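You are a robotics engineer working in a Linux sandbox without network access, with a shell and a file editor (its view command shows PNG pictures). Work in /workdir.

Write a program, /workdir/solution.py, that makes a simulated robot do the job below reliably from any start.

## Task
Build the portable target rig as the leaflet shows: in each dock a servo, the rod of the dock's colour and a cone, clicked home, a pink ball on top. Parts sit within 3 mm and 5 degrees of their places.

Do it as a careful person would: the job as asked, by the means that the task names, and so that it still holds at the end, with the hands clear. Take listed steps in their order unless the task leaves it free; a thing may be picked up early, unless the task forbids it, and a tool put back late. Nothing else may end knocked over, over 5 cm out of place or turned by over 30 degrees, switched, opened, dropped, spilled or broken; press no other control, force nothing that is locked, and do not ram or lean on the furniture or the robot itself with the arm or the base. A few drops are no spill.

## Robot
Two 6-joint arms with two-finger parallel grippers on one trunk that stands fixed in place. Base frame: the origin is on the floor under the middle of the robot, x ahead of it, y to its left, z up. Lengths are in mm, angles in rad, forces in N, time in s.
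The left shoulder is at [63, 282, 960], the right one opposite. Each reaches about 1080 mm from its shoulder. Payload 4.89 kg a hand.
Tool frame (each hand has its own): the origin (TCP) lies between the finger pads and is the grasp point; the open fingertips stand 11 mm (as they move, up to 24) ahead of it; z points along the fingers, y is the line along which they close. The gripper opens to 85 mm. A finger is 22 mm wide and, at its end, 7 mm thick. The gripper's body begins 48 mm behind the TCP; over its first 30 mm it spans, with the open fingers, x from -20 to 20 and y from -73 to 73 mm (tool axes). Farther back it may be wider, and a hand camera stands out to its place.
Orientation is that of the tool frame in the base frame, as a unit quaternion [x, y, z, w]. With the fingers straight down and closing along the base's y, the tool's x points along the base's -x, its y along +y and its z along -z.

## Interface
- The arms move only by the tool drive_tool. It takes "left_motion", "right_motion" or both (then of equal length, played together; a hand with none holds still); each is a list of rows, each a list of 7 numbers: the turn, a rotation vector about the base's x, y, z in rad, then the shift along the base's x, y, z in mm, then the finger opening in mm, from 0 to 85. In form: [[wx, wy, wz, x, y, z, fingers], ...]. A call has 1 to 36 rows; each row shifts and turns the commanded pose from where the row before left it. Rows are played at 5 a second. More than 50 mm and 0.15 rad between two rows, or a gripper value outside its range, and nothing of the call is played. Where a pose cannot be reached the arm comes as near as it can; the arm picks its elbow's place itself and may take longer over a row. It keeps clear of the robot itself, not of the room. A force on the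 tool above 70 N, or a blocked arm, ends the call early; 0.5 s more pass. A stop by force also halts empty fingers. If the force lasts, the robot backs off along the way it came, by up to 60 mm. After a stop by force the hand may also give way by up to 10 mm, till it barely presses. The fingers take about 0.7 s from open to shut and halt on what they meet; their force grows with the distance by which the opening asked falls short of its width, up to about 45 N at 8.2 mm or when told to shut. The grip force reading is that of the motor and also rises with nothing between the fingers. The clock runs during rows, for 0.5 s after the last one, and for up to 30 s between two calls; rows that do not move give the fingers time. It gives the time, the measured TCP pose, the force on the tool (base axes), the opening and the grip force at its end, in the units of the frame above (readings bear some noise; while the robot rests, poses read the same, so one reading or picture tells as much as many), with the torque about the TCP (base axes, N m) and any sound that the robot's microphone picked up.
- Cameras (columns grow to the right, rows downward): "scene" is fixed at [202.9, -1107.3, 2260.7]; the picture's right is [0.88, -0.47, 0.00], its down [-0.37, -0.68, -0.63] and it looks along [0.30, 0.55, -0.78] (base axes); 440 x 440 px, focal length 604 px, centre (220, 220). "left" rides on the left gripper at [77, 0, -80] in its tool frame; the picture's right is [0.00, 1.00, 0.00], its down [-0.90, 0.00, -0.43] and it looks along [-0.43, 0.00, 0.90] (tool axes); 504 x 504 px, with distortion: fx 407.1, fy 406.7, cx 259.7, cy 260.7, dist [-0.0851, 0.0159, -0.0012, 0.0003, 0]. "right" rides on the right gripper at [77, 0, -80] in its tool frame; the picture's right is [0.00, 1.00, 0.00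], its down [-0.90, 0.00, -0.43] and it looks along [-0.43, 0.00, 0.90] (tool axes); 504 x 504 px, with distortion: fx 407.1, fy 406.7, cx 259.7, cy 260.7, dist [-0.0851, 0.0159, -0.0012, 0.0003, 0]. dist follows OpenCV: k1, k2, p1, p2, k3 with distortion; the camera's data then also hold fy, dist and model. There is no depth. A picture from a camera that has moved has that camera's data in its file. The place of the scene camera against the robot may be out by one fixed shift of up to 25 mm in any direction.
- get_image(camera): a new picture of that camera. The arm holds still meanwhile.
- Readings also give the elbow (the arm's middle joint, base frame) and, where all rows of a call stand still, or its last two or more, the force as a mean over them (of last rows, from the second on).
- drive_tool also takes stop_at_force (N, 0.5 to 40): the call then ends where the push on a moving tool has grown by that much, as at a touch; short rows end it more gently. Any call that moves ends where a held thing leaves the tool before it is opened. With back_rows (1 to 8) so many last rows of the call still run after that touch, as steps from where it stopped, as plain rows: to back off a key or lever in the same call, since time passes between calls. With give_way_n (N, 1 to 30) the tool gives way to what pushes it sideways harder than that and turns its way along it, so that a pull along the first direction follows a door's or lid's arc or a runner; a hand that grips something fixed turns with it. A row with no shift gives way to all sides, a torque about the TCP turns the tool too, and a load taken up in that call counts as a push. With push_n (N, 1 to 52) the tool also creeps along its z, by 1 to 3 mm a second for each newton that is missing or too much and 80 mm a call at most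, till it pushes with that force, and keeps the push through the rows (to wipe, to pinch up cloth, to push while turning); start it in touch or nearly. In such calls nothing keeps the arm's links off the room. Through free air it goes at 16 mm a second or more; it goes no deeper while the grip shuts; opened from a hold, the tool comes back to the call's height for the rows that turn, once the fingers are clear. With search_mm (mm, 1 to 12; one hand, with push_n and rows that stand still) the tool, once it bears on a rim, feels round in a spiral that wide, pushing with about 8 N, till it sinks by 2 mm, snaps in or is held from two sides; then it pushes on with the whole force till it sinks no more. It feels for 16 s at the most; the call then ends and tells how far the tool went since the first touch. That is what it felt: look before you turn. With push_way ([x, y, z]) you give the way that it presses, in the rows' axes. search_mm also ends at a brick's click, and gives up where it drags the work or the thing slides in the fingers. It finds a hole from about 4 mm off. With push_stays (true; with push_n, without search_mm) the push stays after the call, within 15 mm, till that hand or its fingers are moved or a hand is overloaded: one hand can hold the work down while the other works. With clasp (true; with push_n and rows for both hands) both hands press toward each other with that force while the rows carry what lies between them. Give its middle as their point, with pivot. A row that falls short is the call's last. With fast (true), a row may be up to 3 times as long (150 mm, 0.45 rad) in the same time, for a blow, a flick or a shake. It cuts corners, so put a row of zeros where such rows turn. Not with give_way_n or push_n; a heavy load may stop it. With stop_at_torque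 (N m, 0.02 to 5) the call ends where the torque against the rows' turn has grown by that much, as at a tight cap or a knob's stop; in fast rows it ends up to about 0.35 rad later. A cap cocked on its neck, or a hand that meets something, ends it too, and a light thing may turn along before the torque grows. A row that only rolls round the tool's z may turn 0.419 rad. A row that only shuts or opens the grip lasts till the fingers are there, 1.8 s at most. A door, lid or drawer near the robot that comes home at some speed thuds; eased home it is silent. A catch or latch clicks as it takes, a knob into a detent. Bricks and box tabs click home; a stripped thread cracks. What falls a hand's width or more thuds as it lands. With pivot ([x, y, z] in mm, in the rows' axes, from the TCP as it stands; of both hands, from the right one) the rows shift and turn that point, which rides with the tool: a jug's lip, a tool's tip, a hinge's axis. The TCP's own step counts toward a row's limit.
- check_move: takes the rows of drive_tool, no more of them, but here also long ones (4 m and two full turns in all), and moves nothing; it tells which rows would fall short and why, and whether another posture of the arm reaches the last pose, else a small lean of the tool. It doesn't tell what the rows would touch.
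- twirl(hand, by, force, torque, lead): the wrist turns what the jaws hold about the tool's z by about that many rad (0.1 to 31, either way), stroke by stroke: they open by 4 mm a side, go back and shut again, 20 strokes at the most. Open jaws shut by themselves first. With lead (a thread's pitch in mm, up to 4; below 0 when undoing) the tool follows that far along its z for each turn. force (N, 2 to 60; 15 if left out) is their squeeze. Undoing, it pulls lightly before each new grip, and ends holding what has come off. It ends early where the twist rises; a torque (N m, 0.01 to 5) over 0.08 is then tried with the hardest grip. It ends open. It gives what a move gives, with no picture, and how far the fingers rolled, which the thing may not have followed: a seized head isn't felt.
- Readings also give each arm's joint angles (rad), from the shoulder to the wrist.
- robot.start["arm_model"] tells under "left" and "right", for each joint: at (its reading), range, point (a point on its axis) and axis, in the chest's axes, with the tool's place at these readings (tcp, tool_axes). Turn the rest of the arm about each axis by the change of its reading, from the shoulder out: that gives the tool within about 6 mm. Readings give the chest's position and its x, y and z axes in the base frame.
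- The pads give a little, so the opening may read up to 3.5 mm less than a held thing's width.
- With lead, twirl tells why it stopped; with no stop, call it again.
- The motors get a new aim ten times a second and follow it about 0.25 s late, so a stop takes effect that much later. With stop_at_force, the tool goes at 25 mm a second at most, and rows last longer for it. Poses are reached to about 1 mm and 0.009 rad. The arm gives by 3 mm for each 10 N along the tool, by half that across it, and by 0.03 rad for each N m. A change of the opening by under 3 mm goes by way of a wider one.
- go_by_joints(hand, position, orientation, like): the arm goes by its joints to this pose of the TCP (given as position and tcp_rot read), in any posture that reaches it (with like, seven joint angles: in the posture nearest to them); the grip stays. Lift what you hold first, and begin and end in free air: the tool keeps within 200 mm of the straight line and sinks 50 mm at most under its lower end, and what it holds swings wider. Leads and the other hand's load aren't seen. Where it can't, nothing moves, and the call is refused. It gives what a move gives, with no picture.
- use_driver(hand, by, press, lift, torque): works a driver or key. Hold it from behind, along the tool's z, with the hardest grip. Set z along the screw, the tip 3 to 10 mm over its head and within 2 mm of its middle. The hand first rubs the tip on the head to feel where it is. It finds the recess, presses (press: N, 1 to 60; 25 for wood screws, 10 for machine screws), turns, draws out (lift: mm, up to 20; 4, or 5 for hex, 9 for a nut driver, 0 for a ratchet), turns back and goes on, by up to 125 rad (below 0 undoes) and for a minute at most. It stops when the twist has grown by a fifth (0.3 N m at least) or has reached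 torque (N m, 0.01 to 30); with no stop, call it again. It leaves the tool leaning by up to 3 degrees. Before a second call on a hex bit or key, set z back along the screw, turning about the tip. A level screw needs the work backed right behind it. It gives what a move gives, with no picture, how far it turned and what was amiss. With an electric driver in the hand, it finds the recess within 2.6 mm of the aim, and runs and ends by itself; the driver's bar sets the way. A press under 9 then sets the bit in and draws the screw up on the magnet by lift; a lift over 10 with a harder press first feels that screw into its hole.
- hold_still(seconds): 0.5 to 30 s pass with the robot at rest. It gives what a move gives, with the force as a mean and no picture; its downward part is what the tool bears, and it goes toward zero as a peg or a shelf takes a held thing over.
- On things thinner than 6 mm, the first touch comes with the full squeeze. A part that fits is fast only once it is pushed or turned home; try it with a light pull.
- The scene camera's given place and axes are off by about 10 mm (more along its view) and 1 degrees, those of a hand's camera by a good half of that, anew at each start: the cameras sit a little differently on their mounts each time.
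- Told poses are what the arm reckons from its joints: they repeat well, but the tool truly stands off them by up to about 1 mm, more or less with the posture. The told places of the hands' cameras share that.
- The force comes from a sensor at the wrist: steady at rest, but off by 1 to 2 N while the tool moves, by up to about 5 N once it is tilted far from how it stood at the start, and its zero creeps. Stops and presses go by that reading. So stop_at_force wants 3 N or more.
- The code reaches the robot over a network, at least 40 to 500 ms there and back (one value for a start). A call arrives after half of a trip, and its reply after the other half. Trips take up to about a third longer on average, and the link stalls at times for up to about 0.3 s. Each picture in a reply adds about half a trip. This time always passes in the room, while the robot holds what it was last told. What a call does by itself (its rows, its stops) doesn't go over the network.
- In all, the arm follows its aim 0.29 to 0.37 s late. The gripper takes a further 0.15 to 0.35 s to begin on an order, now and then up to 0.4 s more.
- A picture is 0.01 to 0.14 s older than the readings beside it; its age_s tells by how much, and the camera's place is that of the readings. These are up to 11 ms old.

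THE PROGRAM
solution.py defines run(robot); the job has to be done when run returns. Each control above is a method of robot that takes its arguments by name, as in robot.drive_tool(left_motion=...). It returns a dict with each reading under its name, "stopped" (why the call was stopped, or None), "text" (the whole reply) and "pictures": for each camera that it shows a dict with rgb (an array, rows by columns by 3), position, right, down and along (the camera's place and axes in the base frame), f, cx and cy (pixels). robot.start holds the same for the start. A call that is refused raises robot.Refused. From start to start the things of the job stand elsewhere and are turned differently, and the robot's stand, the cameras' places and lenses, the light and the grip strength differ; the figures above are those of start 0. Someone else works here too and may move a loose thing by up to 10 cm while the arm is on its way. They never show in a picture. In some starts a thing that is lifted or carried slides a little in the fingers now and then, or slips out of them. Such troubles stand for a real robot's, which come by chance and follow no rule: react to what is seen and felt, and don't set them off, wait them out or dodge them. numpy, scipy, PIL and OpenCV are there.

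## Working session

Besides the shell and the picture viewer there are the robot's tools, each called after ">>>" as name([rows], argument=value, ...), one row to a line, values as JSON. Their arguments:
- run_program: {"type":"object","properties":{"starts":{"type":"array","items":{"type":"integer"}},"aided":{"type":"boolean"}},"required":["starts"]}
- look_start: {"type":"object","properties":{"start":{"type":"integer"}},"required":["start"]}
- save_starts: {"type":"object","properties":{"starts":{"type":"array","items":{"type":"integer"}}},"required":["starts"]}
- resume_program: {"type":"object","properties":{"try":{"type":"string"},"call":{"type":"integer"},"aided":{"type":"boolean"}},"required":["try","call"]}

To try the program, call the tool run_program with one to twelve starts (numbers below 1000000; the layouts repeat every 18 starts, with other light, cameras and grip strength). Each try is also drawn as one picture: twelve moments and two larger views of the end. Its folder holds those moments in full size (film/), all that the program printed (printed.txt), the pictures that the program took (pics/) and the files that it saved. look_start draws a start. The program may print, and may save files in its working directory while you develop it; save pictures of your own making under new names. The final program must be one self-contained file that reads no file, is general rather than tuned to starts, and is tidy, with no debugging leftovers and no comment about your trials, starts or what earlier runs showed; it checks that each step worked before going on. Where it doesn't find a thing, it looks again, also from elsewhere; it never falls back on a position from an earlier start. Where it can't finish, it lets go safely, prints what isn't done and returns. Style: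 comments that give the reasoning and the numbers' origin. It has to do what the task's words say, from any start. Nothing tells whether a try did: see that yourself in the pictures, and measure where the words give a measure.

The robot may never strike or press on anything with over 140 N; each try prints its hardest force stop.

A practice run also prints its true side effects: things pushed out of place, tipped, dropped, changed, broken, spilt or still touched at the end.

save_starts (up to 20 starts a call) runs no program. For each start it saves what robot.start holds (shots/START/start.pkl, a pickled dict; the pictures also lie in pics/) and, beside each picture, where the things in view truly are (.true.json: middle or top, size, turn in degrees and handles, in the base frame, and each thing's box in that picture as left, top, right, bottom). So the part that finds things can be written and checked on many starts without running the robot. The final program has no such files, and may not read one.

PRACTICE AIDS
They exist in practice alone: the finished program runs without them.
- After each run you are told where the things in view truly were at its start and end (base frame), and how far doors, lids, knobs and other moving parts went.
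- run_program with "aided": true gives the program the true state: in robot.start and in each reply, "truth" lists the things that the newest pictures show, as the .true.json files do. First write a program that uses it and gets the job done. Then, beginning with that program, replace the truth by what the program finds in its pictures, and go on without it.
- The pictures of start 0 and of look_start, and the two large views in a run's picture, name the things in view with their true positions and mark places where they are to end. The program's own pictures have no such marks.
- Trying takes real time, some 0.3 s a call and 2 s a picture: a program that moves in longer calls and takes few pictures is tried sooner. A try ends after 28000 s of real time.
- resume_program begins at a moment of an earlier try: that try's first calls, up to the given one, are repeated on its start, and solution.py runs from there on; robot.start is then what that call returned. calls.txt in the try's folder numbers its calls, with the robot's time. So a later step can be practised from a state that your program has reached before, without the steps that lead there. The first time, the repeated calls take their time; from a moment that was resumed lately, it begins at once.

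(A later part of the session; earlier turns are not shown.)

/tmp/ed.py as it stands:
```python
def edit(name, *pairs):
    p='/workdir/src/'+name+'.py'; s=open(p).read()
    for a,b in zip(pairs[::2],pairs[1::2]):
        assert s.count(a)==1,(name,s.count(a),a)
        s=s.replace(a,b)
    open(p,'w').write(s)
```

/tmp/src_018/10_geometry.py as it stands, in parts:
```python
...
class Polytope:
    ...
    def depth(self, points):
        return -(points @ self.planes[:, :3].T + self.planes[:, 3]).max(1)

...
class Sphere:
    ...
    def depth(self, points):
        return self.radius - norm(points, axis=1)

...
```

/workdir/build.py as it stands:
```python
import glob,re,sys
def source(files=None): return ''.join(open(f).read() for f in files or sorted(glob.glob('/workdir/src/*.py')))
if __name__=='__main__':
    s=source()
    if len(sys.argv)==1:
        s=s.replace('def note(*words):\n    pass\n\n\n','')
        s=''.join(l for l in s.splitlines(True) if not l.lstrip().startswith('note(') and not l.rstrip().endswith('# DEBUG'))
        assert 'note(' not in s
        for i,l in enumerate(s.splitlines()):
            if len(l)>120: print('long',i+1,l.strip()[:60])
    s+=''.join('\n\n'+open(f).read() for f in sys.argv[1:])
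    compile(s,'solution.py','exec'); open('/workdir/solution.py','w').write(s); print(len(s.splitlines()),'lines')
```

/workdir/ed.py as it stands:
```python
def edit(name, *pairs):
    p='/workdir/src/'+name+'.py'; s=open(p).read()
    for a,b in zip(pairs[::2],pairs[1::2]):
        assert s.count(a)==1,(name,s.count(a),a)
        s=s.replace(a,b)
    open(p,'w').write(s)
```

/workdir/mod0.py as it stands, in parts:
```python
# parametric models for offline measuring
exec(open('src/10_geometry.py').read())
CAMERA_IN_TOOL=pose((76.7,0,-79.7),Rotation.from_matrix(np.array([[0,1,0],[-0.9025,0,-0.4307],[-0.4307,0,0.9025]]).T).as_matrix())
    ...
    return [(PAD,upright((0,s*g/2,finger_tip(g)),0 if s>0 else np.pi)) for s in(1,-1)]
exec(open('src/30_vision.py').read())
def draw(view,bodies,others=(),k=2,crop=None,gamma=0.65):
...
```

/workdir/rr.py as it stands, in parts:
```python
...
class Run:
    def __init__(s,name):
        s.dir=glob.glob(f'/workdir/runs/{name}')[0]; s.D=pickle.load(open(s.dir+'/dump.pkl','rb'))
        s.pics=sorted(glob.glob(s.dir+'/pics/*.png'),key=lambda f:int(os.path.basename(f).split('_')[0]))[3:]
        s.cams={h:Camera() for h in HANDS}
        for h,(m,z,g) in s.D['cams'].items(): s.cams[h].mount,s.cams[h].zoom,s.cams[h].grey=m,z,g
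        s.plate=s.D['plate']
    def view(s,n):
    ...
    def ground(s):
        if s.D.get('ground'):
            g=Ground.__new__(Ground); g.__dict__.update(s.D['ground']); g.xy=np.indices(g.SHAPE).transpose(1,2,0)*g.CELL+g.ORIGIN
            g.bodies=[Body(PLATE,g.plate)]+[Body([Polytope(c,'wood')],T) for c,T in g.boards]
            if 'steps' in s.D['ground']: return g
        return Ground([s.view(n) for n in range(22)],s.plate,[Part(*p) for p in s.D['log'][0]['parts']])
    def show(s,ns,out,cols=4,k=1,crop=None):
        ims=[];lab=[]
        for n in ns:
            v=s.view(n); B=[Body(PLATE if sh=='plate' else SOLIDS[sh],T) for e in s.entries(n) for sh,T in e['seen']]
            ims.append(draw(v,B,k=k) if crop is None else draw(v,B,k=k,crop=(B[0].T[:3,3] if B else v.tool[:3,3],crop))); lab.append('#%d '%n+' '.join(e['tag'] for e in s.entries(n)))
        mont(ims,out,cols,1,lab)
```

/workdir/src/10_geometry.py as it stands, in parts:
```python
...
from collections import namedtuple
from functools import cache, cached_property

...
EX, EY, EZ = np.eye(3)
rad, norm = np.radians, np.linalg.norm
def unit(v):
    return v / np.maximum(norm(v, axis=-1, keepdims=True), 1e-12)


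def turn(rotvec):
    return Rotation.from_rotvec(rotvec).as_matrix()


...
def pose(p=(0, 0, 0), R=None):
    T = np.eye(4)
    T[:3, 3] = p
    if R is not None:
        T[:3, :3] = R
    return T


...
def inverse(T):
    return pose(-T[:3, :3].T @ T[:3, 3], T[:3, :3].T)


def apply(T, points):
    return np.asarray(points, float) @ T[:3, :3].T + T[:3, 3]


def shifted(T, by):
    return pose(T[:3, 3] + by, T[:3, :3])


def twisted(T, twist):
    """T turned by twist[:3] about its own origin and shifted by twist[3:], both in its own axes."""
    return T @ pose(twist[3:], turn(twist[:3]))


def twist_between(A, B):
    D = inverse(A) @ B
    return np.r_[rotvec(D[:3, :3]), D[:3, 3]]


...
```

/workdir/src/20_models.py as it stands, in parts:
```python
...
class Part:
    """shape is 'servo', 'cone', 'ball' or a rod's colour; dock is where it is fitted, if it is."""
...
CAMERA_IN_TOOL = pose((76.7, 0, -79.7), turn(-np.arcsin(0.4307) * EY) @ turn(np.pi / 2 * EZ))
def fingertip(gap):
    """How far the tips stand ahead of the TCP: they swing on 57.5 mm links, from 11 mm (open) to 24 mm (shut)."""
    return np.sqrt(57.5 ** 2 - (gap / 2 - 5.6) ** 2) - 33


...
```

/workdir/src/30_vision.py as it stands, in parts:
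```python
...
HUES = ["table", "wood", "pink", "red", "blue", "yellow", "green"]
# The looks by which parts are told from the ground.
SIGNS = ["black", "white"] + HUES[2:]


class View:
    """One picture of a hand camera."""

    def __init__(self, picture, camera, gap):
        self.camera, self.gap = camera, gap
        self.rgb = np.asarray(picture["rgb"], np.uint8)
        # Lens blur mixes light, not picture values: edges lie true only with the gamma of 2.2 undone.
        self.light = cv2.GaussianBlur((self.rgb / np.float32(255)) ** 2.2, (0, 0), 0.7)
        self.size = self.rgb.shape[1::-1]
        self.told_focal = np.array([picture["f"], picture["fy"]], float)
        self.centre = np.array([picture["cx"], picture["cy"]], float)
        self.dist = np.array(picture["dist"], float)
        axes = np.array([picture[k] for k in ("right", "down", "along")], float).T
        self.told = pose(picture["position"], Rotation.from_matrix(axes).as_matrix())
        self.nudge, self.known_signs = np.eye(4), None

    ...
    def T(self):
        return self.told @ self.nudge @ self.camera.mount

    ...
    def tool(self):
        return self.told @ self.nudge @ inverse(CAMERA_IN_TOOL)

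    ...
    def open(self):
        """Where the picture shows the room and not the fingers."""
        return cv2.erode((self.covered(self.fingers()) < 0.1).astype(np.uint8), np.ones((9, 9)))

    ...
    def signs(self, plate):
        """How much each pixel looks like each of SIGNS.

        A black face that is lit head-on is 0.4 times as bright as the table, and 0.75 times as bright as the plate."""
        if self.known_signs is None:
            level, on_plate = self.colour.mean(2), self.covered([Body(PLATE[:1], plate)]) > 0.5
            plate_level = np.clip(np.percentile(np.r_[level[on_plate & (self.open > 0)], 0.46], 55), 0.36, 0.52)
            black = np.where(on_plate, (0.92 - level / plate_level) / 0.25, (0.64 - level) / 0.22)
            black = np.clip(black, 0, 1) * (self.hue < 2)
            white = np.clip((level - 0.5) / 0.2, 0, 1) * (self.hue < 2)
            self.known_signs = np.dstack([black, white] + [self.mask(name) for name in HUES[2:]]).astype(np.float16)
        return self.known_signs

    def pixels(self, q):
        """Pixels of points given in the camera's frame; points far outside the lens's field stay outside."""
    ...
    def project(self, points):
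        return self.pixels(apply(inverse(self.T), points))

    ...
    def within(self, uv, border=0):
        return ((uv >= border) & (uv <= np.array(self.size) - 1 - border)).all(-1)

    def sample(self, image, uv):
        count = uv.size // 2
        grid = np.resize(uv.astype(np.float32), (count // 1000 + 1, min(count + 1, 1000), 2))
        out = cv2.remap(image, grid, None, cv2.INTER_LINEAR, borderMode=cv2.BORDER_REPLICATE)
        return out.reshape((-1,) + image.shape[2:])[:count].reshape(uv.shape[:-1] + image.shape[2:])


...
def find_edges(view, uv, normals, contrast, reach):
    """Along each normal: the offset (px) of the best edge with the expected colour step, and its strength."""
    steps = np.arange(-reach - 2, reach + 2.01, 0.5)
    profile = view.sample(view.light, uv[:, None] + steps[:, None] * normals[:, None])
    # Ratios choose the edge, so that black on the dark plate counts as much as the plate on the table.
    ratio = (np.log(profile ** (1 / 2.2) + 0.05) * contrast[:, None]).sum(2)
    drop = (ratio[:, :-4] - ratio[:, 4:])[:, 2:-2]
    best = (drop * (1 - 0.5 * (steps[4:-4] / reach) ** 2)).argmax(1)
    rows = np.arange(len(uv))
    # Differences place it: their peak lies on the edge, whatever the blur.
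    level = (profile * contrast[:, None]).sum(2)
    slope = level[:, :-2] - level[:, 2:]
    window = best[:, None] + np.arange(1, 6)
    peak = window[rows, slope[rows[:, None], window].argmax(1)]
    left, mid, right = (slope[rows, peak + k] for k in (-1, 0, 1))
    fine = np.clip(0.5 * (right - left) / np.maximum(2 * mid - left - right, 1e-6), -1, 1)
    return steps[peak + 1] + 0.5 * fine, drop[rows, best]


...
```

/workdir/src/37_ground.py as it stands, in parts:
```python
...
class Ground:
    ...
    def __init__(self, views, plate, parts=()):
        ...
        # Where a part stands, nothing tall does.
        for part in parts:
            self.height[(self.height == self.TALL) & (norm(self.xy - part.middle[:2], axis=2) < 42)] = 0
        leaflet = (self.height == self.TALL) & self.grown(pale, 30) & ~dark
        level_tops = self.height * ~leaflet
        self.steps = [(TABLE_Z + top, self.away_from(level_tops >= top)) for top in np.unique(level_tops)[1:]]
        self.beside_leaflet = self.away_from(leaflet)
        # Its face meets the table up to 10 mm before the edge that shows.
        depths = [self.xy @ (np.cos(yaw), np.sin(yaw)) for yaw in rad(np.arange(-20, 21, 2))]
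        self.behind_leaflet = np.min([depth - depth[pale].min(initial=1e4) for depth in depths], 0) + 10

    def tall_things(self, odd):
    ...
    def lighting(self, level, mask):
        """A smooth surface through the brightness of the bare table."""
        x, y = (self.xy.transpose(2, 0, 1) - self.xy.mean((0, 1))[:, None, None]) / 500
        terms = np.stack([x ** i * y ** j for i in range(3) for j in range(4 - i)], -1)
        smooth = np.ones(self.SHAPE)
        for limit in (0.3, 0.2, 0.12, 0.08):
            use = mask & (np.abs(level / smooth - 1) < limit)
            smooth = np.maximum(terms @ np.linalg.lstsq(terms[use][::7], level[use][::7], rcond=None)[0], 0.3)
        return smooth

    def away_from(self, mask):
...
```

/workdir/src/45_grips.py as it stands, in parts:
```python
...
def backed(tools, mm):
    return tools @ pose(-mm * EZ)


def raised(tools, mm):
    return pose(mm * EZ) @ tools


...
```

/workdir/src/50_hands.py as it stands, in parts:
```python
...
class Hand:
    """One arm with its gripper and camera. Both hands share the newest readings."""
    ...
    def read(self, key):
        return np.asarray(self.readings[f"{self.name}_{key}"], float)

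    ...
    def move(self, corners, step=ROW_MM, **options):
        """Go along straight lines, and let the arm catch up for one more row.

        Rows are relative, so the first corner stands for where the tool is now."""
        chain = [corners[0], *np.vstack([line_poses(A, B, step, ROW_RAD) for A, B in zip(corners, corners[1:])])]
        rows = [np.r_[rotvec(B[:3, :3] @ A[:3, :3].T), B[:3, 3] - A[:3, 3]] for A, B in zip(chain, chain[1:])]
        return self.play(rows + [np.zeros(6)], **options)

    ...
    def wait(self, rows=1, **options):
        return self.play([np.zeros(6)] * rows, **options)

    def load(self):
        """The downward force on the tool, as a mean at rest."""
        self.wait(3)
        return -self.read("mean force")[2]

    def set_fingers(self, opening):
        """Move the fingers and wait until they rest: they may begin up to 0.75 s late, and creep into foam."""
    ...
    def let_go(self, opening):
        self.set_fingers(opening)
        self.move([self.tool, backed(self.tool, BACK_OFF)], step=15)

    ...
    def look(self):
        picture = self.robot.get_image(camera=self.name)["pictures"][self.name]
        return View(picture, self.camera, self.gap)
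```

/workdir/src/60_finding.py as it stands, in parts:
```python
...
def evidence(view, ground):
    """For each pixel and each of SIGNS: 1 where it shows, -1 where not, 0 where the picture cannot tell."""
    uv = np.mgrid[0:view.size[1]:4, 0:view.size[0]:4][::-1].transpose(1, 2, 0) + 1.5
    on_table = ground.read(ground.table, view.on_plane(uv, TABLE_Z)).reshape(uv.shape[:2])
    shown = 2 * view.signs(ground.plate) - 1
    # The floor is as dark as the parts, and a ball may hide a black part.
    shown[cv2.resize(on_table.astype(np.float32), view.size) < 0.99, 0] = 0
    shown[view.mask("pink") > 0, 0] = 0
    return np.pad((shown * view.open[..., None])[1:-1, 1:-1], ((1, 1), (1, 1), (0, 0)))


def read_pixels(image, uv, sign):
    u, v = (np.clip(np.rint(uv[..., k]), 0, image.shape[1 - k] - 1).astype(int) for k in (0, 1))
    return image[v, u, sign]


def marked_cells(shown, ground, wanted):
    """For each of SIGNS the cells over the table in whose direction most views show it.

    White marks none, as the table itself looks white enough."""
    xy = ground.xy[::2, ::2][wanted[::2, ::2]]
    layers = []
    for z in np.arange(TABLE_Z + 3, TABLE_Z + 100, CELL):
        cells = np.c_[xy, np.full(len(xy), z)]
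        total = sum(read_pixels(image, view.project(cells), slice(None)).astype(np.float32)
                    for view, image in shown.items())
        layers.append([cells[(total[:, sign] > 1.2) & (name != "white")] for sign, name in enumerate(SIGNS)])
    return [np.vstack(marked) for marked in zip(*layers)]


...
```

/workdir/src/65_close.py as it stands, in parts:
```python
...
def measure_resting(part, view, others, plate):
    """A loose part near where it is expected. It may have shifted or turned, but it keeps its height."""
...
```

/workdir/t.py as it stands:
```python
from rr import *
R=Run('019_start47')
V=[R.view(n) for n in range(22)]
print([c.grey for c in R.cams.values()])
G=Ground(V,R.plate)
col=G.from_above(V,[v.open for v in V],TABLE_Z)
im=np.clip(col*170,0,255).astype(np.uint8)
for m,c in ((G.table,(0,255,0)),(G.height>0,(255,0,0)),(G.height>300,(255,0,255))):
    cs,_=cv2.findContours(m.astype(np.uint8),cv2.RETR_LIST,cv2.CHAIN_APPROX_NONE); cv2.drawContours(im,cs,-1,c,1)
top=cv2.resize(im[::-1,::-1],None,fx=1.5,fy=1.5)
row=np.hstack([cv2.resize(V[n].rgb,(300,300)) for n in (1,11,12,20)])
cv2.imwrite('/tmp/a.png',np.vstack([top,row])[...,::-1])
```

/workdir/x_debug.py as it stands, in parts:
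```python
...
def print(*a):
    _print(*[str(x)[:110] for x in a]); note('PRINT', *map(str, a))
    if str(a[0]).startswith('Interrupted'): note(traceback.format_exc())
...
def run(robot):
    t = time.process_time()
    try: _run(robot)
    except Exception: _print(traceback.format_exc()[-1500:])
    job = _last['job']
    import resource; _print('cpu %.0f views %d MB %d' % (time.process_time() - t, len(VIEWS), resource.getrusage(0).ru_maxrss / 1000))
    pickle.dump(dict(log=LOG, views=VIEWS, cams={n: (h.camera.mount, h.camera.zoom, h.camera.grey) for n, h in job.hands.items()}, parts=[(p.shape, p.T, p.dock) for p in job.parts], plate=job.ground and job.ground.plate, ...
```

View /tmp/a.png

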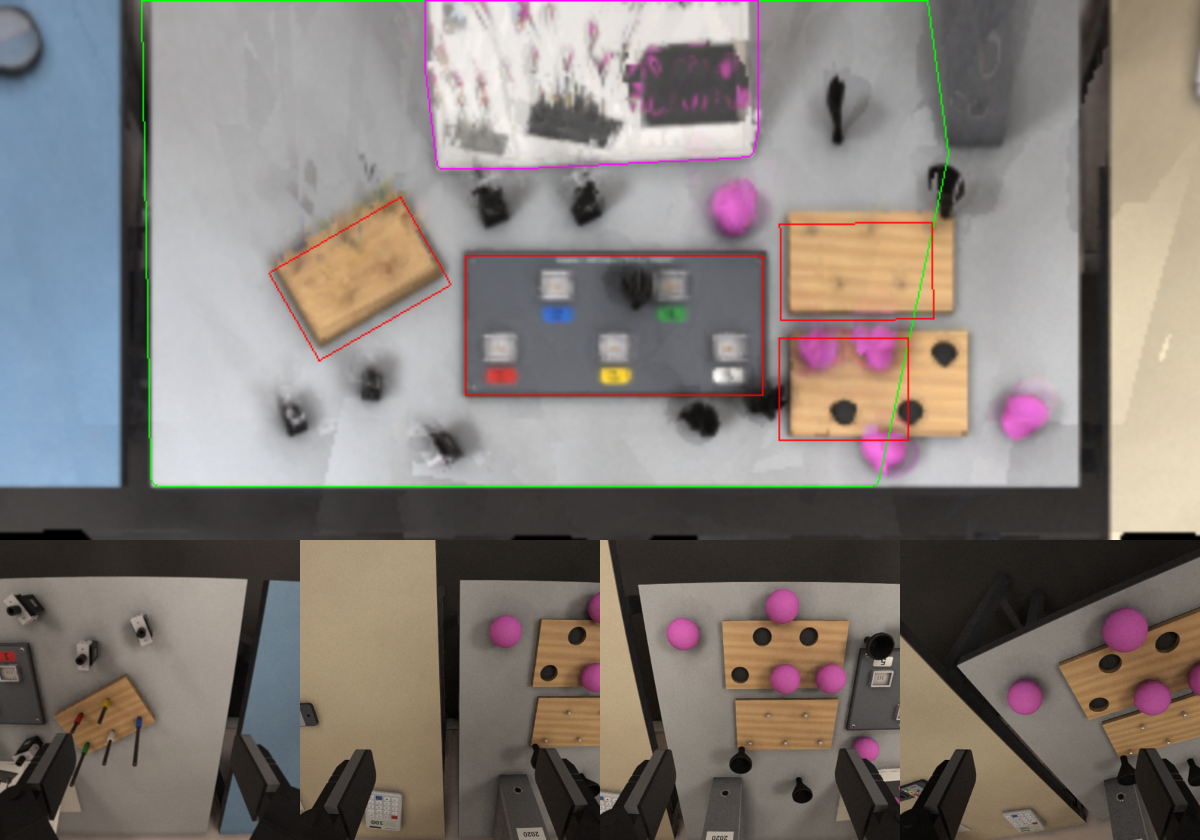

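```bash
cd /workdir; python3 - <<'E'
from ed import edit
edit('37_ground',
'''        depths = [self.xy @ (np.cos(yaw), np.sin(yaw)) for yaw in rad(np.arange(-20, 21, 2))]
        self.behind_leaflet = np.min([depth - depth[pale].min(initial=1e4) for depth in depths], 0) + 10
''','''        depths = (self.xy @ (np.cos(yaw), np.sin(yaw)) for yaw in rad(np.arange(-20, 21, 2)))
        self.behind_leaflet = reduce(np.minimum, (depth - depth[pale].min(initial=1e4) for depth in depths)) + 10
''',
'''        layers = []
        for view, mask in zip(views, clear):
            uv = view.project(points)
            seen = view.within(uv, 2) & (view.sample(mask, uv) > 0)
            layers.append(np.where(seen[..., None], view.sample(view.colour, uv), np.inf))
        layers = np.sort(layers, axis=0)
''','''        layers = np.empty((len(views), *points.shape), np.float16)
        for layer, view, mask in zip(layers, views, clear):
            uv = view.project(points)
            seen = view.within(uv, 2) & (view.sample(mask, uv) > 0)
            layer[:] = np.where(seen[..., None], view.sample(view.colour, uv), np.inf)
        layers.sort(axis=0)
''',
'''        x, y = (self.xy.transpose(2, 0, 1) - self.xy.mean((0, 1))[:, None, None]) / 500
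        terms = np.stack([x ** i * y ** j for i in range(3) for j in range(4 - i)], -1)
        smooth = np.ones(self.SHAPE)
        for limit in (0.3, 0.2, 0.12, 0.08):
            use = mask & (np.abs(level / smooth - 1) < limit)
            smooth = np.maximum(terms @ np.linalg.lstsq(terms[use][::7], level[use][::7], rcond=None)[0], 0.3)
        return smooth
''','''        x, y = (self.xy[2::5, 2::5] - self.xy.mean((0, 1))).transpose(2, 0, 1) / 500
        terms = np.stack([x ** i * y ** j for i in range(3) for j in range(4 - i)], -1)
        level, mask, smooth = level[2::5, 2::5], mask[2::5, 2::5], 1.0
        for limit in (0.3, 0.2, 0.12, 0.08):
            use = mask & (np.abs(level / smooth - 1) < limit)
            smooth = np.maximum(terms @ np.linalg.lstsq(terms[use], level[use], rcond=None)[0], 0.3)
        return cv2.resize(smooth, self.SHAPE[::-1])
''')
edit('10_geometry','import cache, cached_property','import cache, cached_property, reduce')
edit('30_vision',
'''        self.light = cv2.GaussianBlur((self.rgb / np.float32(255)) ** 2.2, (0, 0), 0.7)
''','''        self.light = cv2.GaussianBlur(LIGHT_OF_VALUE[self.rgb], (0, 0), 0.7)
''',
'''        # Lens blur mixes light, not picture values: edges lie true only with the gamma of 2.2 undone.
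''','',
'''SIGNS = ["black", "white"] + HUES[2:]
''','''SIGNS = ["black", "white"] + HUES[2:]
# A survey holds over twenty pictures at once, so what is worked out from them is kept in small integers.
FULL_LIGHT, SURE = 65535, 100
# Lens blur mixes light, not picture values: edges lie true only with the gamma of 2.2 undone.
LIGHT_OF_VALUE = np.rint(FULL_LIGHT * np.linspace(0, 1, 256) ** 2.2).astype(np.uint16)
''',
'''    profile = view.sample(view.light, uv[:, None] + steps[:, None] * normals[:, None])
''','''    profile = view.sample(view.light, uv[:, None] + steps[:, None] * normals[:, None]) / np.float32(FULL_LIGHT)
''',
'''        """How much each pixel looks like each of SIGNS.
''','''        """How much each pixel looks like each of SIGNS, from 0 to SURE.
''',
'''            self.known_signs = np.dstack([black, white] + [self.mask(name) for name in HUES[2:]]).astype(np.float16)
''','''            self.known_signs = np.dstack([np.rint(SURE * look).astype(np.int8)
                                          for look in [black, white] + [self.mask(name) for name in HUES[2:]]])
''')
edit('60_finding',
'''1 where it shows, -1 where not, 0''','''SURE where it shows, -SURE where not, 0''',
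'shown = 2 * view.signs(ground.plate) - 1','shown = 2 * (view.signs(ground.plate) - SURE // 2)',
'''    return np.pad((shown * view.open[..., None])[1:-1, 1:-1], ((1, 1), (1, 1), (0, 0)))
''','''    shown[view.open == 0] = 0
    return np.pad(shown[1:-1, 1:-1], ((1, 1), (1, 1), (0, 0)))
''',
'    return image[v, u, sign]\n','    return image[v, u, sign] / np.float32(SURE)\n',
'''        total = sum(read_pixels(image, view.project(cells), slice(None)).astype(np.float32)
                    for view, image in shown.items())''','''        total = sum(read_pixels(image, view.project(cells), slice(None)) for view, image in shown.items())''')
E
time python3 t.py; cat td.py
```

```text
base 91 peak 91
dump 91 peak 100
views 160 peak 159
plate 169 peak 178
cal 170 peak 178
ground 220 peak 220
parts 20 282 peak 282
ground 294 peak 317
del 293 peak 317
plan 293 peak 317
from dev import *
from multiprocessing import Pool
def one(s):
    V,P=load(s); G=Ground(V,P); t=time.time(); F=find_parts(V,G,[],[]); t=time.time()-t
    T=truth(s); out=[]; errs=[]
    for tr in T:
        k='rod' if 'rod' in tr['name'] else 'servo' if 'servo' in tr['name'] else 'cone' if 'cone' in tr['name'] else 'ball'
        c=[p for p in F if p.kind==k and (k!='rod' or p.shape in tr['name'])]
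        p=min(c,key=lambda p:norm(p.middle-tr['centre'])) if c else None
        if p is None or norm(p.middle-tr['centre'])>3 or (k!='ball' and abs(np.degrees(p.lean)-tr['tilt'])>4): out.append(f"  BAD {tr['name']} {tr['centre']} T{tr['tilt']} {None if p is None else (p.middle,np.degrees(p.lean))}")
        else: errs.append(p.middle-tr['centre'])
        if k=='servo' and p and abs(wrap(2*(heading(p.T[:3,0])-rad(tr['yaw'])))/2)>rad(3): out.append(f'  yaw {np.degrees(wrap(2*(heading(p.T[:3,0])-rad(tr["yaw"])))/2):.1f}')
    merit=lambda p:max(m for m,q in find_parts.results if q.shape==p.shape and norm(q.middle-p.middle)<3.1)
    worst={k:min((merit(p) for p in F if p.kind==k),default=0) for k in('servo','rod','cone','ball')}
    rej=[(m,p) for m,p in find_parts.results if not any(overlap(p,q) for q in F)]
    pickle.dump([(p.shape,p.T) for p in F],open(f'cache/parts{s}.pkl','wb'))
    return f"{s} n={len(F)} fits={len(find_parts.results)} {t:.0f}s maxerr {np.abs(errs).max(0)} worst {np.array(list(worst.values()))} bestrej {[(round(float(m),2),p.shape) for m,p in sorted(rej,key=lambda e:-e[0])[:2]]} leans {[(p.shape,int(np.degrees(p.lean))) for p in F if p.lean>0.05]}"+''.join('\n'+o for o in out)
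if __name__=='__main__':
    with Pool(2) as pool:
        for r in pool.imap(one,[int(a) for a in sys.argv[1:]] or range(18)): print(r,flush=True)
real	0m34.476s
user	0m34.447s
sys	0m0.252s
```

```bash
cd /workdir; python3 - <<'E'
from ed import edit
edit('30_vision',
'''            black = np.clip(black, 0, 1) * (self.hue < 2)
            white = np.clip((level - 0.5) / 0.2, 0, 1) * (self.hue < 2)
            self.known_signs = np.dstack([np.rint(SURE * look).astype(np.int8)
                                          for look in [black, white] + [self.mask(name) for name in HUES[2:]]])
        return self.known_signs
''','''            self.black_and_white = [np.rint(SURE * np.clip(look, 0, 1) * (self.hue < 2)).astype(np.int8)
                                    for look in (black, (level - 0.5) / 0.2)]
        return np.array(self.black_and_white + [SURE * self.mask(name).view(np.int8) for name in HUES[2:]])
''','if self.known_signs is None','if self.black_and_white is None','self.nudge, self.known_signs =','self.nudge, self.black_and_white =',
'"""How much each pixel looks like each of SIGNS, from 0 to SURE.','"""For each of SIGNS how much each pixel looks like it, from 0 to SURE.')
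edit('60_finding',
'"""For each pixel and each of SIGNS:','"""For each of SIGNS and each pixel:',
'''    shown[cv2.resize(on_table.astype(np.float32), view.size) < 0.99, 0] = 0
    shown[view.mask("pink") > 0, 0] = 0
    shown[view.open == 0] = 0
    return np.pad(shown[1:-1, 1:-1], ((1, 1), (1, 1), (0, 0)))
''','''    shown[0, (cv2.resize(on_table.astype(np.float32), view.size) < 0.99) | (view.mask("pink") > 0)] = 0
    shown[:, view.open == 0] = shown[:, [0, -1]] = shown[:, :, [0, -1]] = 0
    return shown
''',
'''    u, v = (np.clip(np.rint(uv[..., k]), 0, image.shape[1 - k] - 1).astype(int) for k in (0, 1))
    return image[v, u, sign] /''','''    u, v = (np.clip(np.rint(uv[..., k]), 0, image.shape[2 - k] - 1).astype(int) for k in (0, 1))
    return image[sign, v, u] /''',
'(total[:, sign] > 1.2)','(total[sign] > 1.2)')
edit('30_vision',
'''        self.places.append((told @ inverse(CAMERA_IN_TOOL))[:3, 3] @ tool[:3, :3] - tool[:3, 3] @ tool[:3, :3])
        self.in_tool = shifted(CAMERA_IN_TOOL, np.median(self.places, axis=0))
''','''        self.places.append(twist_between(CAMERA_IN_TOOL, inverse(tool) @ told))
        self.in_tool = twisted(CAMERA_IN_TOOL, np.median(self.places, axis=0))
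''')
edit('50_hands','''        picture = self.robot.get_image(camera=self.name)["pictures"][self.name]
        return View(picture, self.camera, self.gap)
''','''        view = View(self.robot.get_image(camera=self.name)["pictures"][self.name], self.camera, self.gap)
        self.camera.locate(view.told, self.tool)
        return view
''')
E
sed -i 's/^from multiprocessing import Pool$/from multiprocessing import Pool\nwrap=lambda a:(a+np.pi)%(2*np.pi)-np.pi/' td.py
python3 - <<'E'
p='/workdir/x_debug.py'; s=open(p).read()
s=s.replace("plate=job.ground and job.ground.plate, ground","places={n: h.camera.places for n, h in job.hands.items()}, plate=job.ground and job.ground.plate, ground")
open(p,'w').write(s)
p='/workdir/rr.py'; s=open(p).read()
s=s.replace("        s.plate=s.D['plate']","        for h,pl in s.D.get('places',{}).items(): s.cams[h].in_tool=twisted(CAMERA_IN_TOOL,np.median(pl,axis=0))\n        s.plate=s.D['plate']")
open(p,'w').write(s)
E
time python3 t.py; time python3 td.py | cut -c1-220
```

```text
base 91 peak 91
dump 91 peak 100
views 160 peak 160
plate 169 peak 178
cal 170 peak 178
ground 220 peak 220
parts 20 249 peak 249
ground 255 peak 255
del 254 peak 255
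plan 254 peak 255
0 n=20 fits=178 30s maxerr [1.36 1.27 1.45] worst [0.74 0.58 0.92 0.87] bestrej [(0.35, 'white'), (0.29, 'white')] leans []
1 n=20 fits=173 26s maxerr [1.33 1.04 1.86] worst [0.65 0.59 0.81 0.62] bestrej [(0.34, 'white'), (0.28, 'white')] leans [('cone', 67), ('cone', 62)]
2 n=20 fits=139 20s maxerr [0.86 1.21 1.72] worst [0.72 0.56 0.9  0.75] bestrej [(0.33, 'white'), (0.3, 'white')] leans []
3 n=20 fits=174 28s maxerr [0.91 0.81 2.02] worst [0.68 0.59 0.82 0.74] bestrej [(0.3, 'white'), (0.3, 'white')] leans []
4 n=20 fits=175 26s maxerr [1.1  1.32 2.21] worst [0.65 0.51 0.91 0.57] bestrej [(0.31, 'white'), (0.27, 'white')] leans [('cone', 62)]
5 n=20 fits=415 103s maxerr [0.84 1.02 2.55] worst [0.62 0.53 0.68 0.89] bestrej [(0.31, 'white'), (0.28, 'servo')] leans [('cone', 71), ('cone', 57)]
6 n=20 fits=127 19s maxerr [0.87 0.67 1.18] worst [0.64 0.64 0.91 0.76] bestrej [(0.31, 'white'), (0.28, 'white')] leans []
7 n=20 fits=359 101s maxerr [2.14 1.1  1.6 ] worst [0.56 0.54 0.74 0.88] bestrej [(0.32, 'white'), (0.29, 'white')] leans []
8 n=20 fits=143 23s maxerr [1.13 1.28 1.73] worst [0.67 0.56 0.92 0.86] bestrej [(0.32, 'white'), (0.28, 'white')] leans []
9 n=20 fits=147 22s maxerr [1.17 1.43 2.34] worst [0.7  0.62 0.76 0.87] bestrej [(0.32, 'white'), (0.32, 'white')] leans [('cone', 70)]
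10 n=20 fits=106 19s maxerr [1.09 0.75 1.18] worst [0.68 0.7  0.86 0.68] bestrej [(0.32, 'white'), (0.27, 'white')] leans []
  BAD target ball [845.0, -622.0, 769.0] T0 (array([ 846.98, -622.94,  766.41]), np.float64(0.0))
  BAD target ball [783.0, -508.0, 775.0] T0 (array([ 784.36, -508.25,  772.17]), np.float64(0.0))
11 n=20 fits=111 19s maxerr [1.32 1.   2.42] worst [0.78 0.64 0.87 0.87] bestrej [(0.31, 'white'), (0.3, 'white')] leans []
12 n=20 fits=144 23s maxerr [0.82 1.16 2.39] worst [0.73 0.54 0.81 0.86] bestrej [(0.34, 'white'), (0.32, 'white')] leans []
13 n=20 fits=159 25s maxerr [1.11 0.69 2.47] worst [0.7  0.59 0.85 0.81] bestrej [(0.32, 'white'), (0.27, 'white')] leans []
14 n=20 fits=124 22s maxerr [1.53 1.33 2.1 ] worst [0.72 0.68 0.85 0.81] bestrej [(0.27, 'white'), (0.26, 'white')] leans []
15 n=20 fits=194 29s maxerr [0.91 0.77 2.78] worst [0.67 0.51 0.8  0.89] bestrej [(0.41, 'white'), (0.37, 'white')] leans []
16 n=20 fits=208 31s maxerr [0.78 1.48 2.5 ] worst [0.72 0.61 0.8  0.89] bestrej [(0.34, 'white'), (0.33, 'white')] leans [('cone', 61)]
17 n=20 fits=188 25s maxerr [1.91 1.   2.94] worst [0.62 0.58 0.92 0.71] bestrej [(0.31, 'white'), (0.28, 'white')] leans []
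real	0m31.810s
user	0m31.888s
sys	0m0.204s

real	5m13.933s
user	10m7.369s
sys	0m0.529s
```

```bash
cd /workdir; for s in 49 44; do echo == $s; grep -B5 -A1 "PRINT the ball" runs/019_start$s/log.txt | cut -c1-170; done; echo; grep -h -A1 "^ *[0-9.]* shut .* 58.00" runs/01[89]_start*/log.txt | grep -v "^--" | paste - - | awk '{print $3,$8,$12,$13,$14}' | tr -d '[]' | sort -k5 -n | awk '{printf "%s %s %s | ", $1,$2,$5}' | fold -w 200
```

```text
== 49
 768.0 take #93  0.79 [0.0 0.0 0.0 -0.6 -0.1 -0.2]
 777.5   ! left [638.8 -237.6 777.6] stopped in row 1 (left hand): the held thing left the tool; the commanded pose is now the measured one {} None
 779.4   ! left [638.8 -237.5 777.5] stopped in row 1 (left hand): the held thing left the tool; the commanded pose is now the measured one {} None
 780.5 shut 35.30 58.00
 783.2 held #94  0.35 [0.0 -0.0 0.0 2.3 -0.3 -18.1] 35.30
 792.2 PRINT the ball has slid in the fingers; looking again
 813.9 found ball [635.8 -236.2 769.2] 0.00
--
 894.8 move right ball(998,-291,768 l0)->yellow cost 8.2 tilt 0 w58
 901.2 take #108  0.84 [0.0 0.0 0.0 0.2 1.0 0.2]
 905.7   met None [0.0 -0.2 0.3 -1.1 0.4 1.2] [1.4 -1.9 -2.0]
 909.1 shut 35.60 58.00
 911.8 held #109  0.46 [0.0 -0.0 0.0 2.5 0.1 -12.2] 35.60
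 920.7 PRINT the ball has slid in the fingers; looking again
 932.3 found ball [998.1 -291.2 768.0] 0.00
--
 973.3 after #115  0.86 [0.0 0.0 0.0 0.1 -0.2 -0.2]
 973.3 move right ball(998,-291,768 l0)->green cost 9.9 tilt 0 w58
 978.9 take #116  0.83 [0.0 0.0 0.0 0.3 0.2 0.7]
 987.1 shut 35.30 58.00
 989.9 held #117  0.39 [0.0 0.0 0.0 2.0 0.1 -18.2] 35.30
 998.8 PRINT the ball has slid in the fingers; looking again
1016.4 stock 19
== 44
 771.8 shut 35.80 58.00
 773.6   ! right [729.1 -463.8 796.3] stopped in row 6 (right hand): the held thing left the tool; the commanded pose is now the measured one {} None
 773.6 held #99  0.15 [-0.0 -0.0 -0.0 -15.3 -0.0 -17.6] 46.40
 775.7   ! right [737.4 -425.8 815.3] stopped in row 4 (right hand): the held thing left the tool; the commanded pose is now the measured one {} None
 775.7 held #100  0.04 [0.0 0.0 0.0 -0.4 0.1 -0.3] 35.50
 778.0 PRINT the ball has slipped from the fingers; looking again
 793.5 found ball [732.9 -433.4 769.5] 0.00
--
 868.1 take #114  0.82 [0.0 0.0 0.0 -0.0 0.2 0.4]
 875.0 shut 34.90 58.00
 877.5   ! right [1065.2 -191.5 810.5] stopped in row 9 (right hand): the held thing left the tool; the commanded pose is now the measured one {} None
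 877.5 held #115  0.05 [0.0 0.0 0.0 -0.6 0.1 -0.4] 35.50
 883.6 held #116  0.00 [0.0 0.0 0.0 0.5 0.0 0.1] 35.20
 886.0 PRINT the ball has slipped from the fingers; looking again
 900.8 stock 19

35.50 0.48 -19.6 | 35.30 0.39 -18.2 | 34.80 0.43 -18.1 | 35.30 0.35 -18.1 | 35.60 0.46 -12.2 | 35.90 0.42 -11.9 | 35.90 0.33 -11.2 | 36.90 0.54 -10.8 | 35.10 0.63 -9.9 | 36.70 0.44 -8.8 | 37.10 0.60 -
8.2 | 37.20 0.61 -8.2 | 37.20 0.51 -7.3 | 36.80 0.53 -7.2 | 37.10 0.45 -6.8 | 37.20 0.43 -6.4 | 37.20 0.48 -6.3 | 38.00 0.57 -5.9 | 37.20 0.37 -5.7 | 37.20 0.54 -5.7 | 37.10 0.63 -5.6 | 37.20 0.48 -5.
3 | 36.90 0.52 -5.2 | 37.60 0.55 -5.2 | 38.00 0.61 -5.2 | 37.20 0.37 -5.1 | 37.60 0.61 -5.0 | 38.10 0.56 -5.0 | 37.20 0.65 -4.9 | 38.00 0.56 -4.9 | 36.90 0.58 -4.8 | 37.60 0.67 -4.8 | 38.10 0.63 -4.8 
| 37.70 0.50 -4.6 | 38.00 0.57 -4.6 | 37.40 0.64 -4.5 | 37.40 0.53 -4.4 | 37.70 0.64 -4.4 | 38.00 0.62 -4.4 | 38.40 0.57 -4.3 | 38.50 0.57 -4.3 | 38.50 0.63 -4.3 | 37.20 0.46 -4.2 | 37.60 0.60 -4.2 | 
38.00 0.60 -4.2 | 37.20 0.48 -4.1 | 38.00 0.61 -4.1 | 38.00 0.61 -4.1 | 38.00 0.65 -4.1 | 37.70 0.67 -4.0 | 38.30 0.64 -4.0 | 38.40 0.55 -4.0 | 38.10 0.68 -3.9 | 37.60 0.46 -3.8 | 37.70 0.64 -3.7 | 37
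.80 0.44 -3.7 | 38.30 0.58 -3.7 | 37.60 0.69 -3.6 | 37.70 0.57 -3.6 | 38.40 0.61 -3.6 | 37.60 0.64 -3.5 | 36.90 0.56 -3.4 | 36.90 0.57 -3.4 | 37.60 0.59 -3.4 | 37.80 0.62 -3.4 | 38.00 0.43 -3.4 | 38.0
0 0.56 -3.4 | 38.00 0.66 -3.4 | 37.20 0.65 -3.3 | 37.60 0.53 -3.3 | 38.00 0.64 -3.2 | 38.00 0.67 -3.2 | 38.40 0.49 -3.2 | 38.40 0.68 -3.1 | 37.40 0.59 -3.0 | 37.60 0.70 -3.0 | 37.80 0.59 -3.0 | 38.40 
0.63 -3.0 | 37.50 0.36 -2.9 | 38.50 0.66 -2.9 | 37.70 0.57 -2.8 | 37.80 0.67 -2.8 | 38.10 0.58 -2.8 | 38.30 0.50 -2.8 | 38.10 0.42 -2.6 | 38.50 0.40 -2.6 | 37.50 0.49 -2.4 | 37.50 0.41 -2.3 | 38.50 0.
57 -1.9 | 38.00 0.30 -0.2 | 33.60 fingers looking | 34.40 fingers looking | 35.80 1004.8 2 | 37.60 0.46 2.3 | 35.80 729.1 6 | 34.90 1065.2 9 | 35.50 659.3 9 | 
```

```bash
cd /workdir; cat > t.py <<'E'
from rr import *
rows=[]
for d in sorted(glob.glob('runs/01[89]_start*/dump.pkl')):
    R=Run(d.split('/')[1]); L=R.D['log']
    for a,b in zip(L,L[1:]):
        if a['tag']=='take' and a['seen'][0][0]=='ball':
            p=json.load(open(R.pics[a['view']][:-4]+'.json')); T=pose(p['position'],np.array([p[k] for k in('right','down','along')]).T)@inverse(CAMERA_IN_TOOL)
            c=apply(inverse(T),a['seen'][0][1][:3,3])-[0,0,70]; h=None; gap=0
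            if b['tag']=='held':
                p=json.load(open(R.pics[b['view']][:-4]+'.json')); T2=pose(p['position'],np.array([p[k] for k in('right','down','along')]).T)@inverse(CAMERA_IN_TOOL)
                h=apply(inverse(T2),b['seen'][0][1][:3,3]); gap=R.D['views'][b['view']]['gap']
            rows.append((gap,d[14:16],R.D['views'][a['view']]['hand'][0],a['seen'][0][1][:3,3].round(),int(np.degrees(np.arctan2(T[2,0],-T[2,2]))),int(np.degrees(np.arcsin(T[2,1]))),c.round(1),None if h is None else h.round(1),R.D['views'][a['view']]['gap']))
rows.sort(key=lambda r:r[0])
for r in rows[:26]+rows[26::6]: print(*r)
E
python3 t.py
```

```text
0 47 l [660.  86. 769.] -12 0 [1.2 0.2 6.1] None 74.5
0 47 l [662.  86. 769.] 0 0 [1.9 1.  5.5] None 73.9
0 47 l [662.  86. 769.] 0 0 [1.8 0.1 5.5] None 73.9
0 47 l [729. 229. 769.] -12 0 [1.2 0.6 5.2] None 74.5
0 47 r [662.  87. 769.] -12 0 [-0.8  0.6  9.1] None 74.5
0 47 l [662.  85. 769.] 0 0 [ 1.6 -0.1  5.5] None 73.9
0 47 r [660.  85. 769.] -12 0 [1.5 0.1 8.7] None 73.9
35.1 47 r [662.  85. 769.] -11 0 [-0.4  0.9  8.4] [-0.  -0.   8.6] 73.9
35.3 49 l [ 639. -239.  769.] -11 0 [-1.1  0.2  8.8] [-2.3 -0.3 26.6] 74.5
35.3 49 r [ 998. -291.  769.] -39 0 [-1.4  0.6  8.2] [-2.   0.1 26.7] 74.5
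35.5 44 r [1070. -190.  769.] -40 0 [-0.8  0.2  8.7] [0.6 0.1 8.9] 74.2
35.5 47 l [658.  86. 769.] -23 0 [1.5 0.5 5.4] [-0.2  0.1 28.1] 74.5
35.6 49 r [ 998. -291.  769.] -24 0 [-0.8  1.   8.4] [-2.5  0.1 20.7] 74.5
35.9 47 l [730. 231. 769.] -23 0 [ 1.5 -0.2  5.7] [ 0.7  0.1 20.4] 73.9
36.7 49 r [ 783. -558.  774.] 0 0 [-0.8  1.   8.8] [-0.8  0.2 17.3] 73.9
36.8 44 r [1059. -193.  769.] -39 0 [-0.1 -0.1  7.9] [ 3.4  0.1 15.8] 74.2
36.9 47 r [ 784. -370.  773.] 0 0 [ 1.   0.1 14.1] [ 0.  -0.1 17.9] 66.9
36.9 47 r [ 784. -282.  774.] 0 0 [ 0.7  0.2 14.5] [-0.2 -0.1 17.9] 66.9
36.9 47 r [ 698. -558.  769.] -11 0 [0.6 0.5 8.6] [-1.3 -0.  13.8] 74.5
36.9 47 r [663.  86. 769.] -11 0 [-0.7  0.2  8.8] [ 1.1 -0.  18.5] 73.9
36.9 47 r [ 652. -380.  768.] 0 0 [0.5 0.6 8.1] [-0.6 -0.  19.4] 74.5
36.9 47 r [ 652. -380.  768.] -31 0 [-1.5 -0.3  8.4] [-0.2  0.  13.3] 73.9
37.1 36 r [ 643. -398.  768.] -12 0 [0.4 0.3 8.3] [-0.2 -0.1 14.1] 74.5
37.1 44 l [651. -81. 769.] -11 0 [-0.1  0.4  8.5] [ 1.   0.1 15.3] 74.2
37.2 39 l [972.  54. 769.] -23 0 [-0.8  0.4  8.5] [-0.1 -0.1 12.6] 74.4
37.2 39 l [ 621. -223.  769.] -11 0 [-1.2 -0.4  8.3] [-1.8 -0.1 14.8] 74.0
37.2 39 l [682. -35. 769.] -12 0 [-0.1 -0.2  8.6] [-0.9 -0.1 12.7] 74.0
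37.2 48 r [ 643. -401.  768.] -11 0 [-0.9 -0.4  8.8] [-0.1  0.  11.8] 74.8
37.4 42 r [ 636. -470.  769.] -11 0 [0.6 0.5 7.7] [-0.4 -0.1 13. ] 74.1
37.6 39 r [1021.  -71.  769.] -39 0 [ 0.2 -0.7  8.9] [-0.7  0.2 12.4] 74.4
37.6 48 r [ 783. -331.  774.] 0 0 [-0.9 -0.2  7.7] [ 0.   0.  12.2] 74.0
37.7 36 r [ 717. -555.  769.] -11 0 [ 0.4 -0.3  9.2] [-0.2 -0.1 12.1] 73.9
37.8 42 r [ 800. -542.  769.] -11 0 [1.  0.4 8.8] [ 0.1 -0.1 11.5] 74.5
38.0 37 l [ 671. -134.  769.] -11 0 [-0.2 -0.1  8.9] [-0.6 -0.1 13.1] 74.3
38.0 46 r [ 785. -284.  775.] -23 0 [-1.6 -0.2  7.7] [0.  0.  8.7] 74.5
38.0 53 r [ 777. -549.  769.] -12 0 [-0.2  0.1  9. ] [-0.4 -0.  12.8] 74.4
38.3 37 l [ 656. -232.  768.] -11 0 [-0.5 -0.8  8.1] [-0.9 -0.1 12.5] 73.6
38.4 43 l [ 679. -219.  769.] -11 0 [-0.6 -0.7  8.6] [ 0.5  0.1 12.9] 74.4
38.5 40 r [ 784. -270.  774.] 0 0 [-0.7  0.5  8.6] [ 1.1 -0.1 11.4] 73.9
```

```bash
cd /workdir; cat x_ball.py | head -40; cat > t.py <<'E'
from rr import *
R=Run('019_start49'); R.show([93,94,108,109,110,116,117,118],'/tmp/a.png',4,k=0.75)
E
python3 t.py; grep -n "" runs/019_start49/calls.txt | awk '$2>755 && $2<795' | cut -c1-150
```

```text
def run(robot):
    import pickle
    readings = dict(robot.start)
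    L, h = Hand('left', robot, readings), Hand('right', robot, readings)
    T = pose((661, -289, 778), FINGERS_DOWN); S = []
    h.move([h.tool, raised(T, 150), T])
    for g in (46, 42, 38, 34, 28, 20, 0):
        s = h.set_fingers(g); a = (h.gap, float(h.read('gripper_force')), s and s[:70])
        s = h.move([T, raised(T, 40)], step=5, stop_at_force=20)
        print(g, a, h.gap, h.read('gripper_force'), h.read('force'), s and s[:70])
        v = h.look(); S.append(v.rgb.astype(np.uint8))
        s = h.move([h.tool, raised(T, -1)], step=2.5, stop_at_force=4); print('  down', h.tool[:3, 3], s and s[:70])
        s = h.set_fingers(74); print('  open', h.gap, s and s[:70])
        h.move([h.tool, T]); v = h.look(); S.append(v.rgb.astype(np.uint8))
    pickle.dump(S, open('views.pkl', 'wb'))
300:300 759.1 s drive_tool
301:301 760.8 s drive_tool
302:302 762.4 s drive_tool
303:303 768.0 s drive_tool
304:304 768.3 s get_image
305:305 772.5 s drive_tool
306:306 776.2 s drive_tool
307:307 777.5 s drive_tool
308:308 779.4 s drive_tool
309:309 780.5 s drive_tool
310:310 783.2 s drive_tool
311:311 783.5 s get_image
312:312 788.2 s drive_tool
313:313 790.1 s drive_tool
314:314 792.2 s drive_tool
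```

View /tmp/a.png

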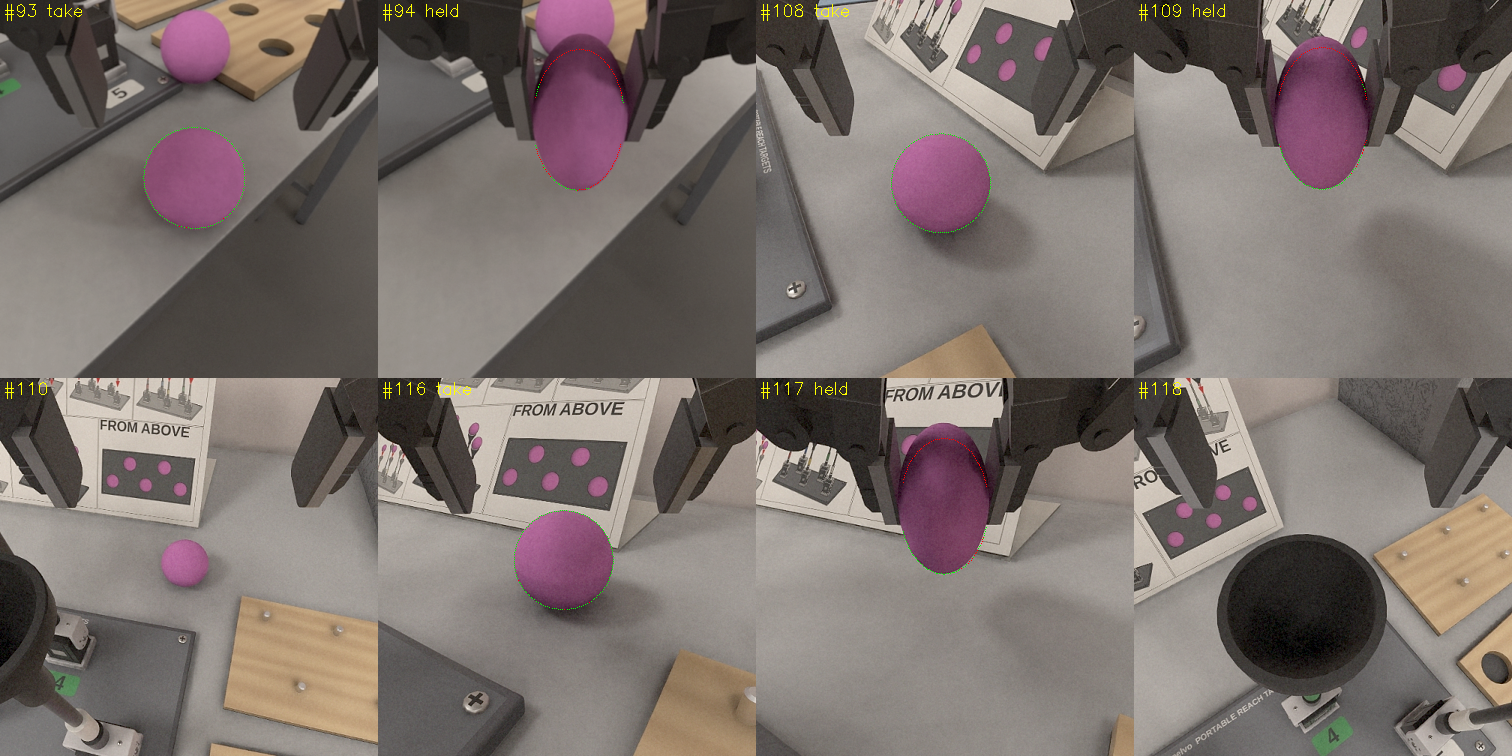

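```bash
cd /workdir; grep -n "" runs/019_start49/calls.txt | awk '$2>972 && $2<984' | cut -c1-150; cat > x_ball.py <<'E'
def run(robot):
    import pickle
    class Rb:
        start = pickle.load(open('/workdir/shots/49/start.pkl', 'rb')); drive_tool = staticmethod(robot.drive_tool); get_image = staticmethod(robot.get_image)
    D = pickle.load(open('/workdir/runs/019_start49/dump.pkl', 'rb'))
    h = Hand('right', Rb, dict(robot.start)); h.camera.mount, h.camera.zoom, h.camera.grey = D['cams']['right']
    h.opening = 74; h.wait(2); R = h.tool[:3, :3]; ball = Part('ball', pose((998, -291, 769)))
    def where(v):
        a = np.linspace(-0.7, 0.7, 700); eye = apply(inverse(v.tool), v.T[:3, 3])
        to = unit(np.array([0, 0, 14]) - eye); dirs = np.array([turn(t * EY) @ to for t in a])
        pink = v.sample(v.mask('pink'), v.project(apply(v.tool, eye + 120 * dirs))) > 0
        if not pink[350]: return None
        lo = 350 - np.argmin(pink[350::-1]); hi = 350 + np.argmin(pink[350:])
        mid = turn((a[lo] + a[hi]) / 2 * EY) @ to; d = -eye[0] / mid[0]
        return 'z %.1f r %.1f' % (eye[2] + d * mid[2], d * np.sin((a[hi] - a[lo]) / 2))
    for depth, g in [(11, 35), (11, 40), (11, 45), (15, 35), (15, 40), (15, 45), (19, 35), (19, 45), (11, 35), (15, 40), (15, 49)]:
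        v = h.look(); m, ball = measure_resting(ball, v, [], D['plate'])
        T = pose(ball.middle - (fingertip(58) - depth) * R[:, 2], R)
        h.move([v.tool, backed(T, 65), T], step=5)
        h.set_fingers(g); a = (h.gap, float(h.read('gripper_force'))); w0 = where(h.look())
        s = h.move([T, raised(T, 40)], step=5, stop_at_force=20); w1 = where(h.look()); b = (h.gap, float(h.read('gripper_force')))
        h.move([h.tool, raised(T, 160), raised(T, 40)], step=30); h.wait(25); w2 = where(h.look())
        print(depth, g, 'm%.2f' % m, 'shut %.1f %.1fN' % a, w0, '| lifted %.1f %.1fN' % b, w1, '| later %.1f' % h.gap, w2, s and s[30:70])
        h.move([h.tool, raised(T, 0)], step=2.5, stop_at_force=4)
        h.let_go(74)
E
python3 build.py x_ball.py
```

```text
390:390 973.3 s drive_tool
391:391 973.6 s get_image
392:392 978.9 s drive_tool
393:393 979.2 s get_image
394:394 983.5 s drive_tool
2325 lines
```

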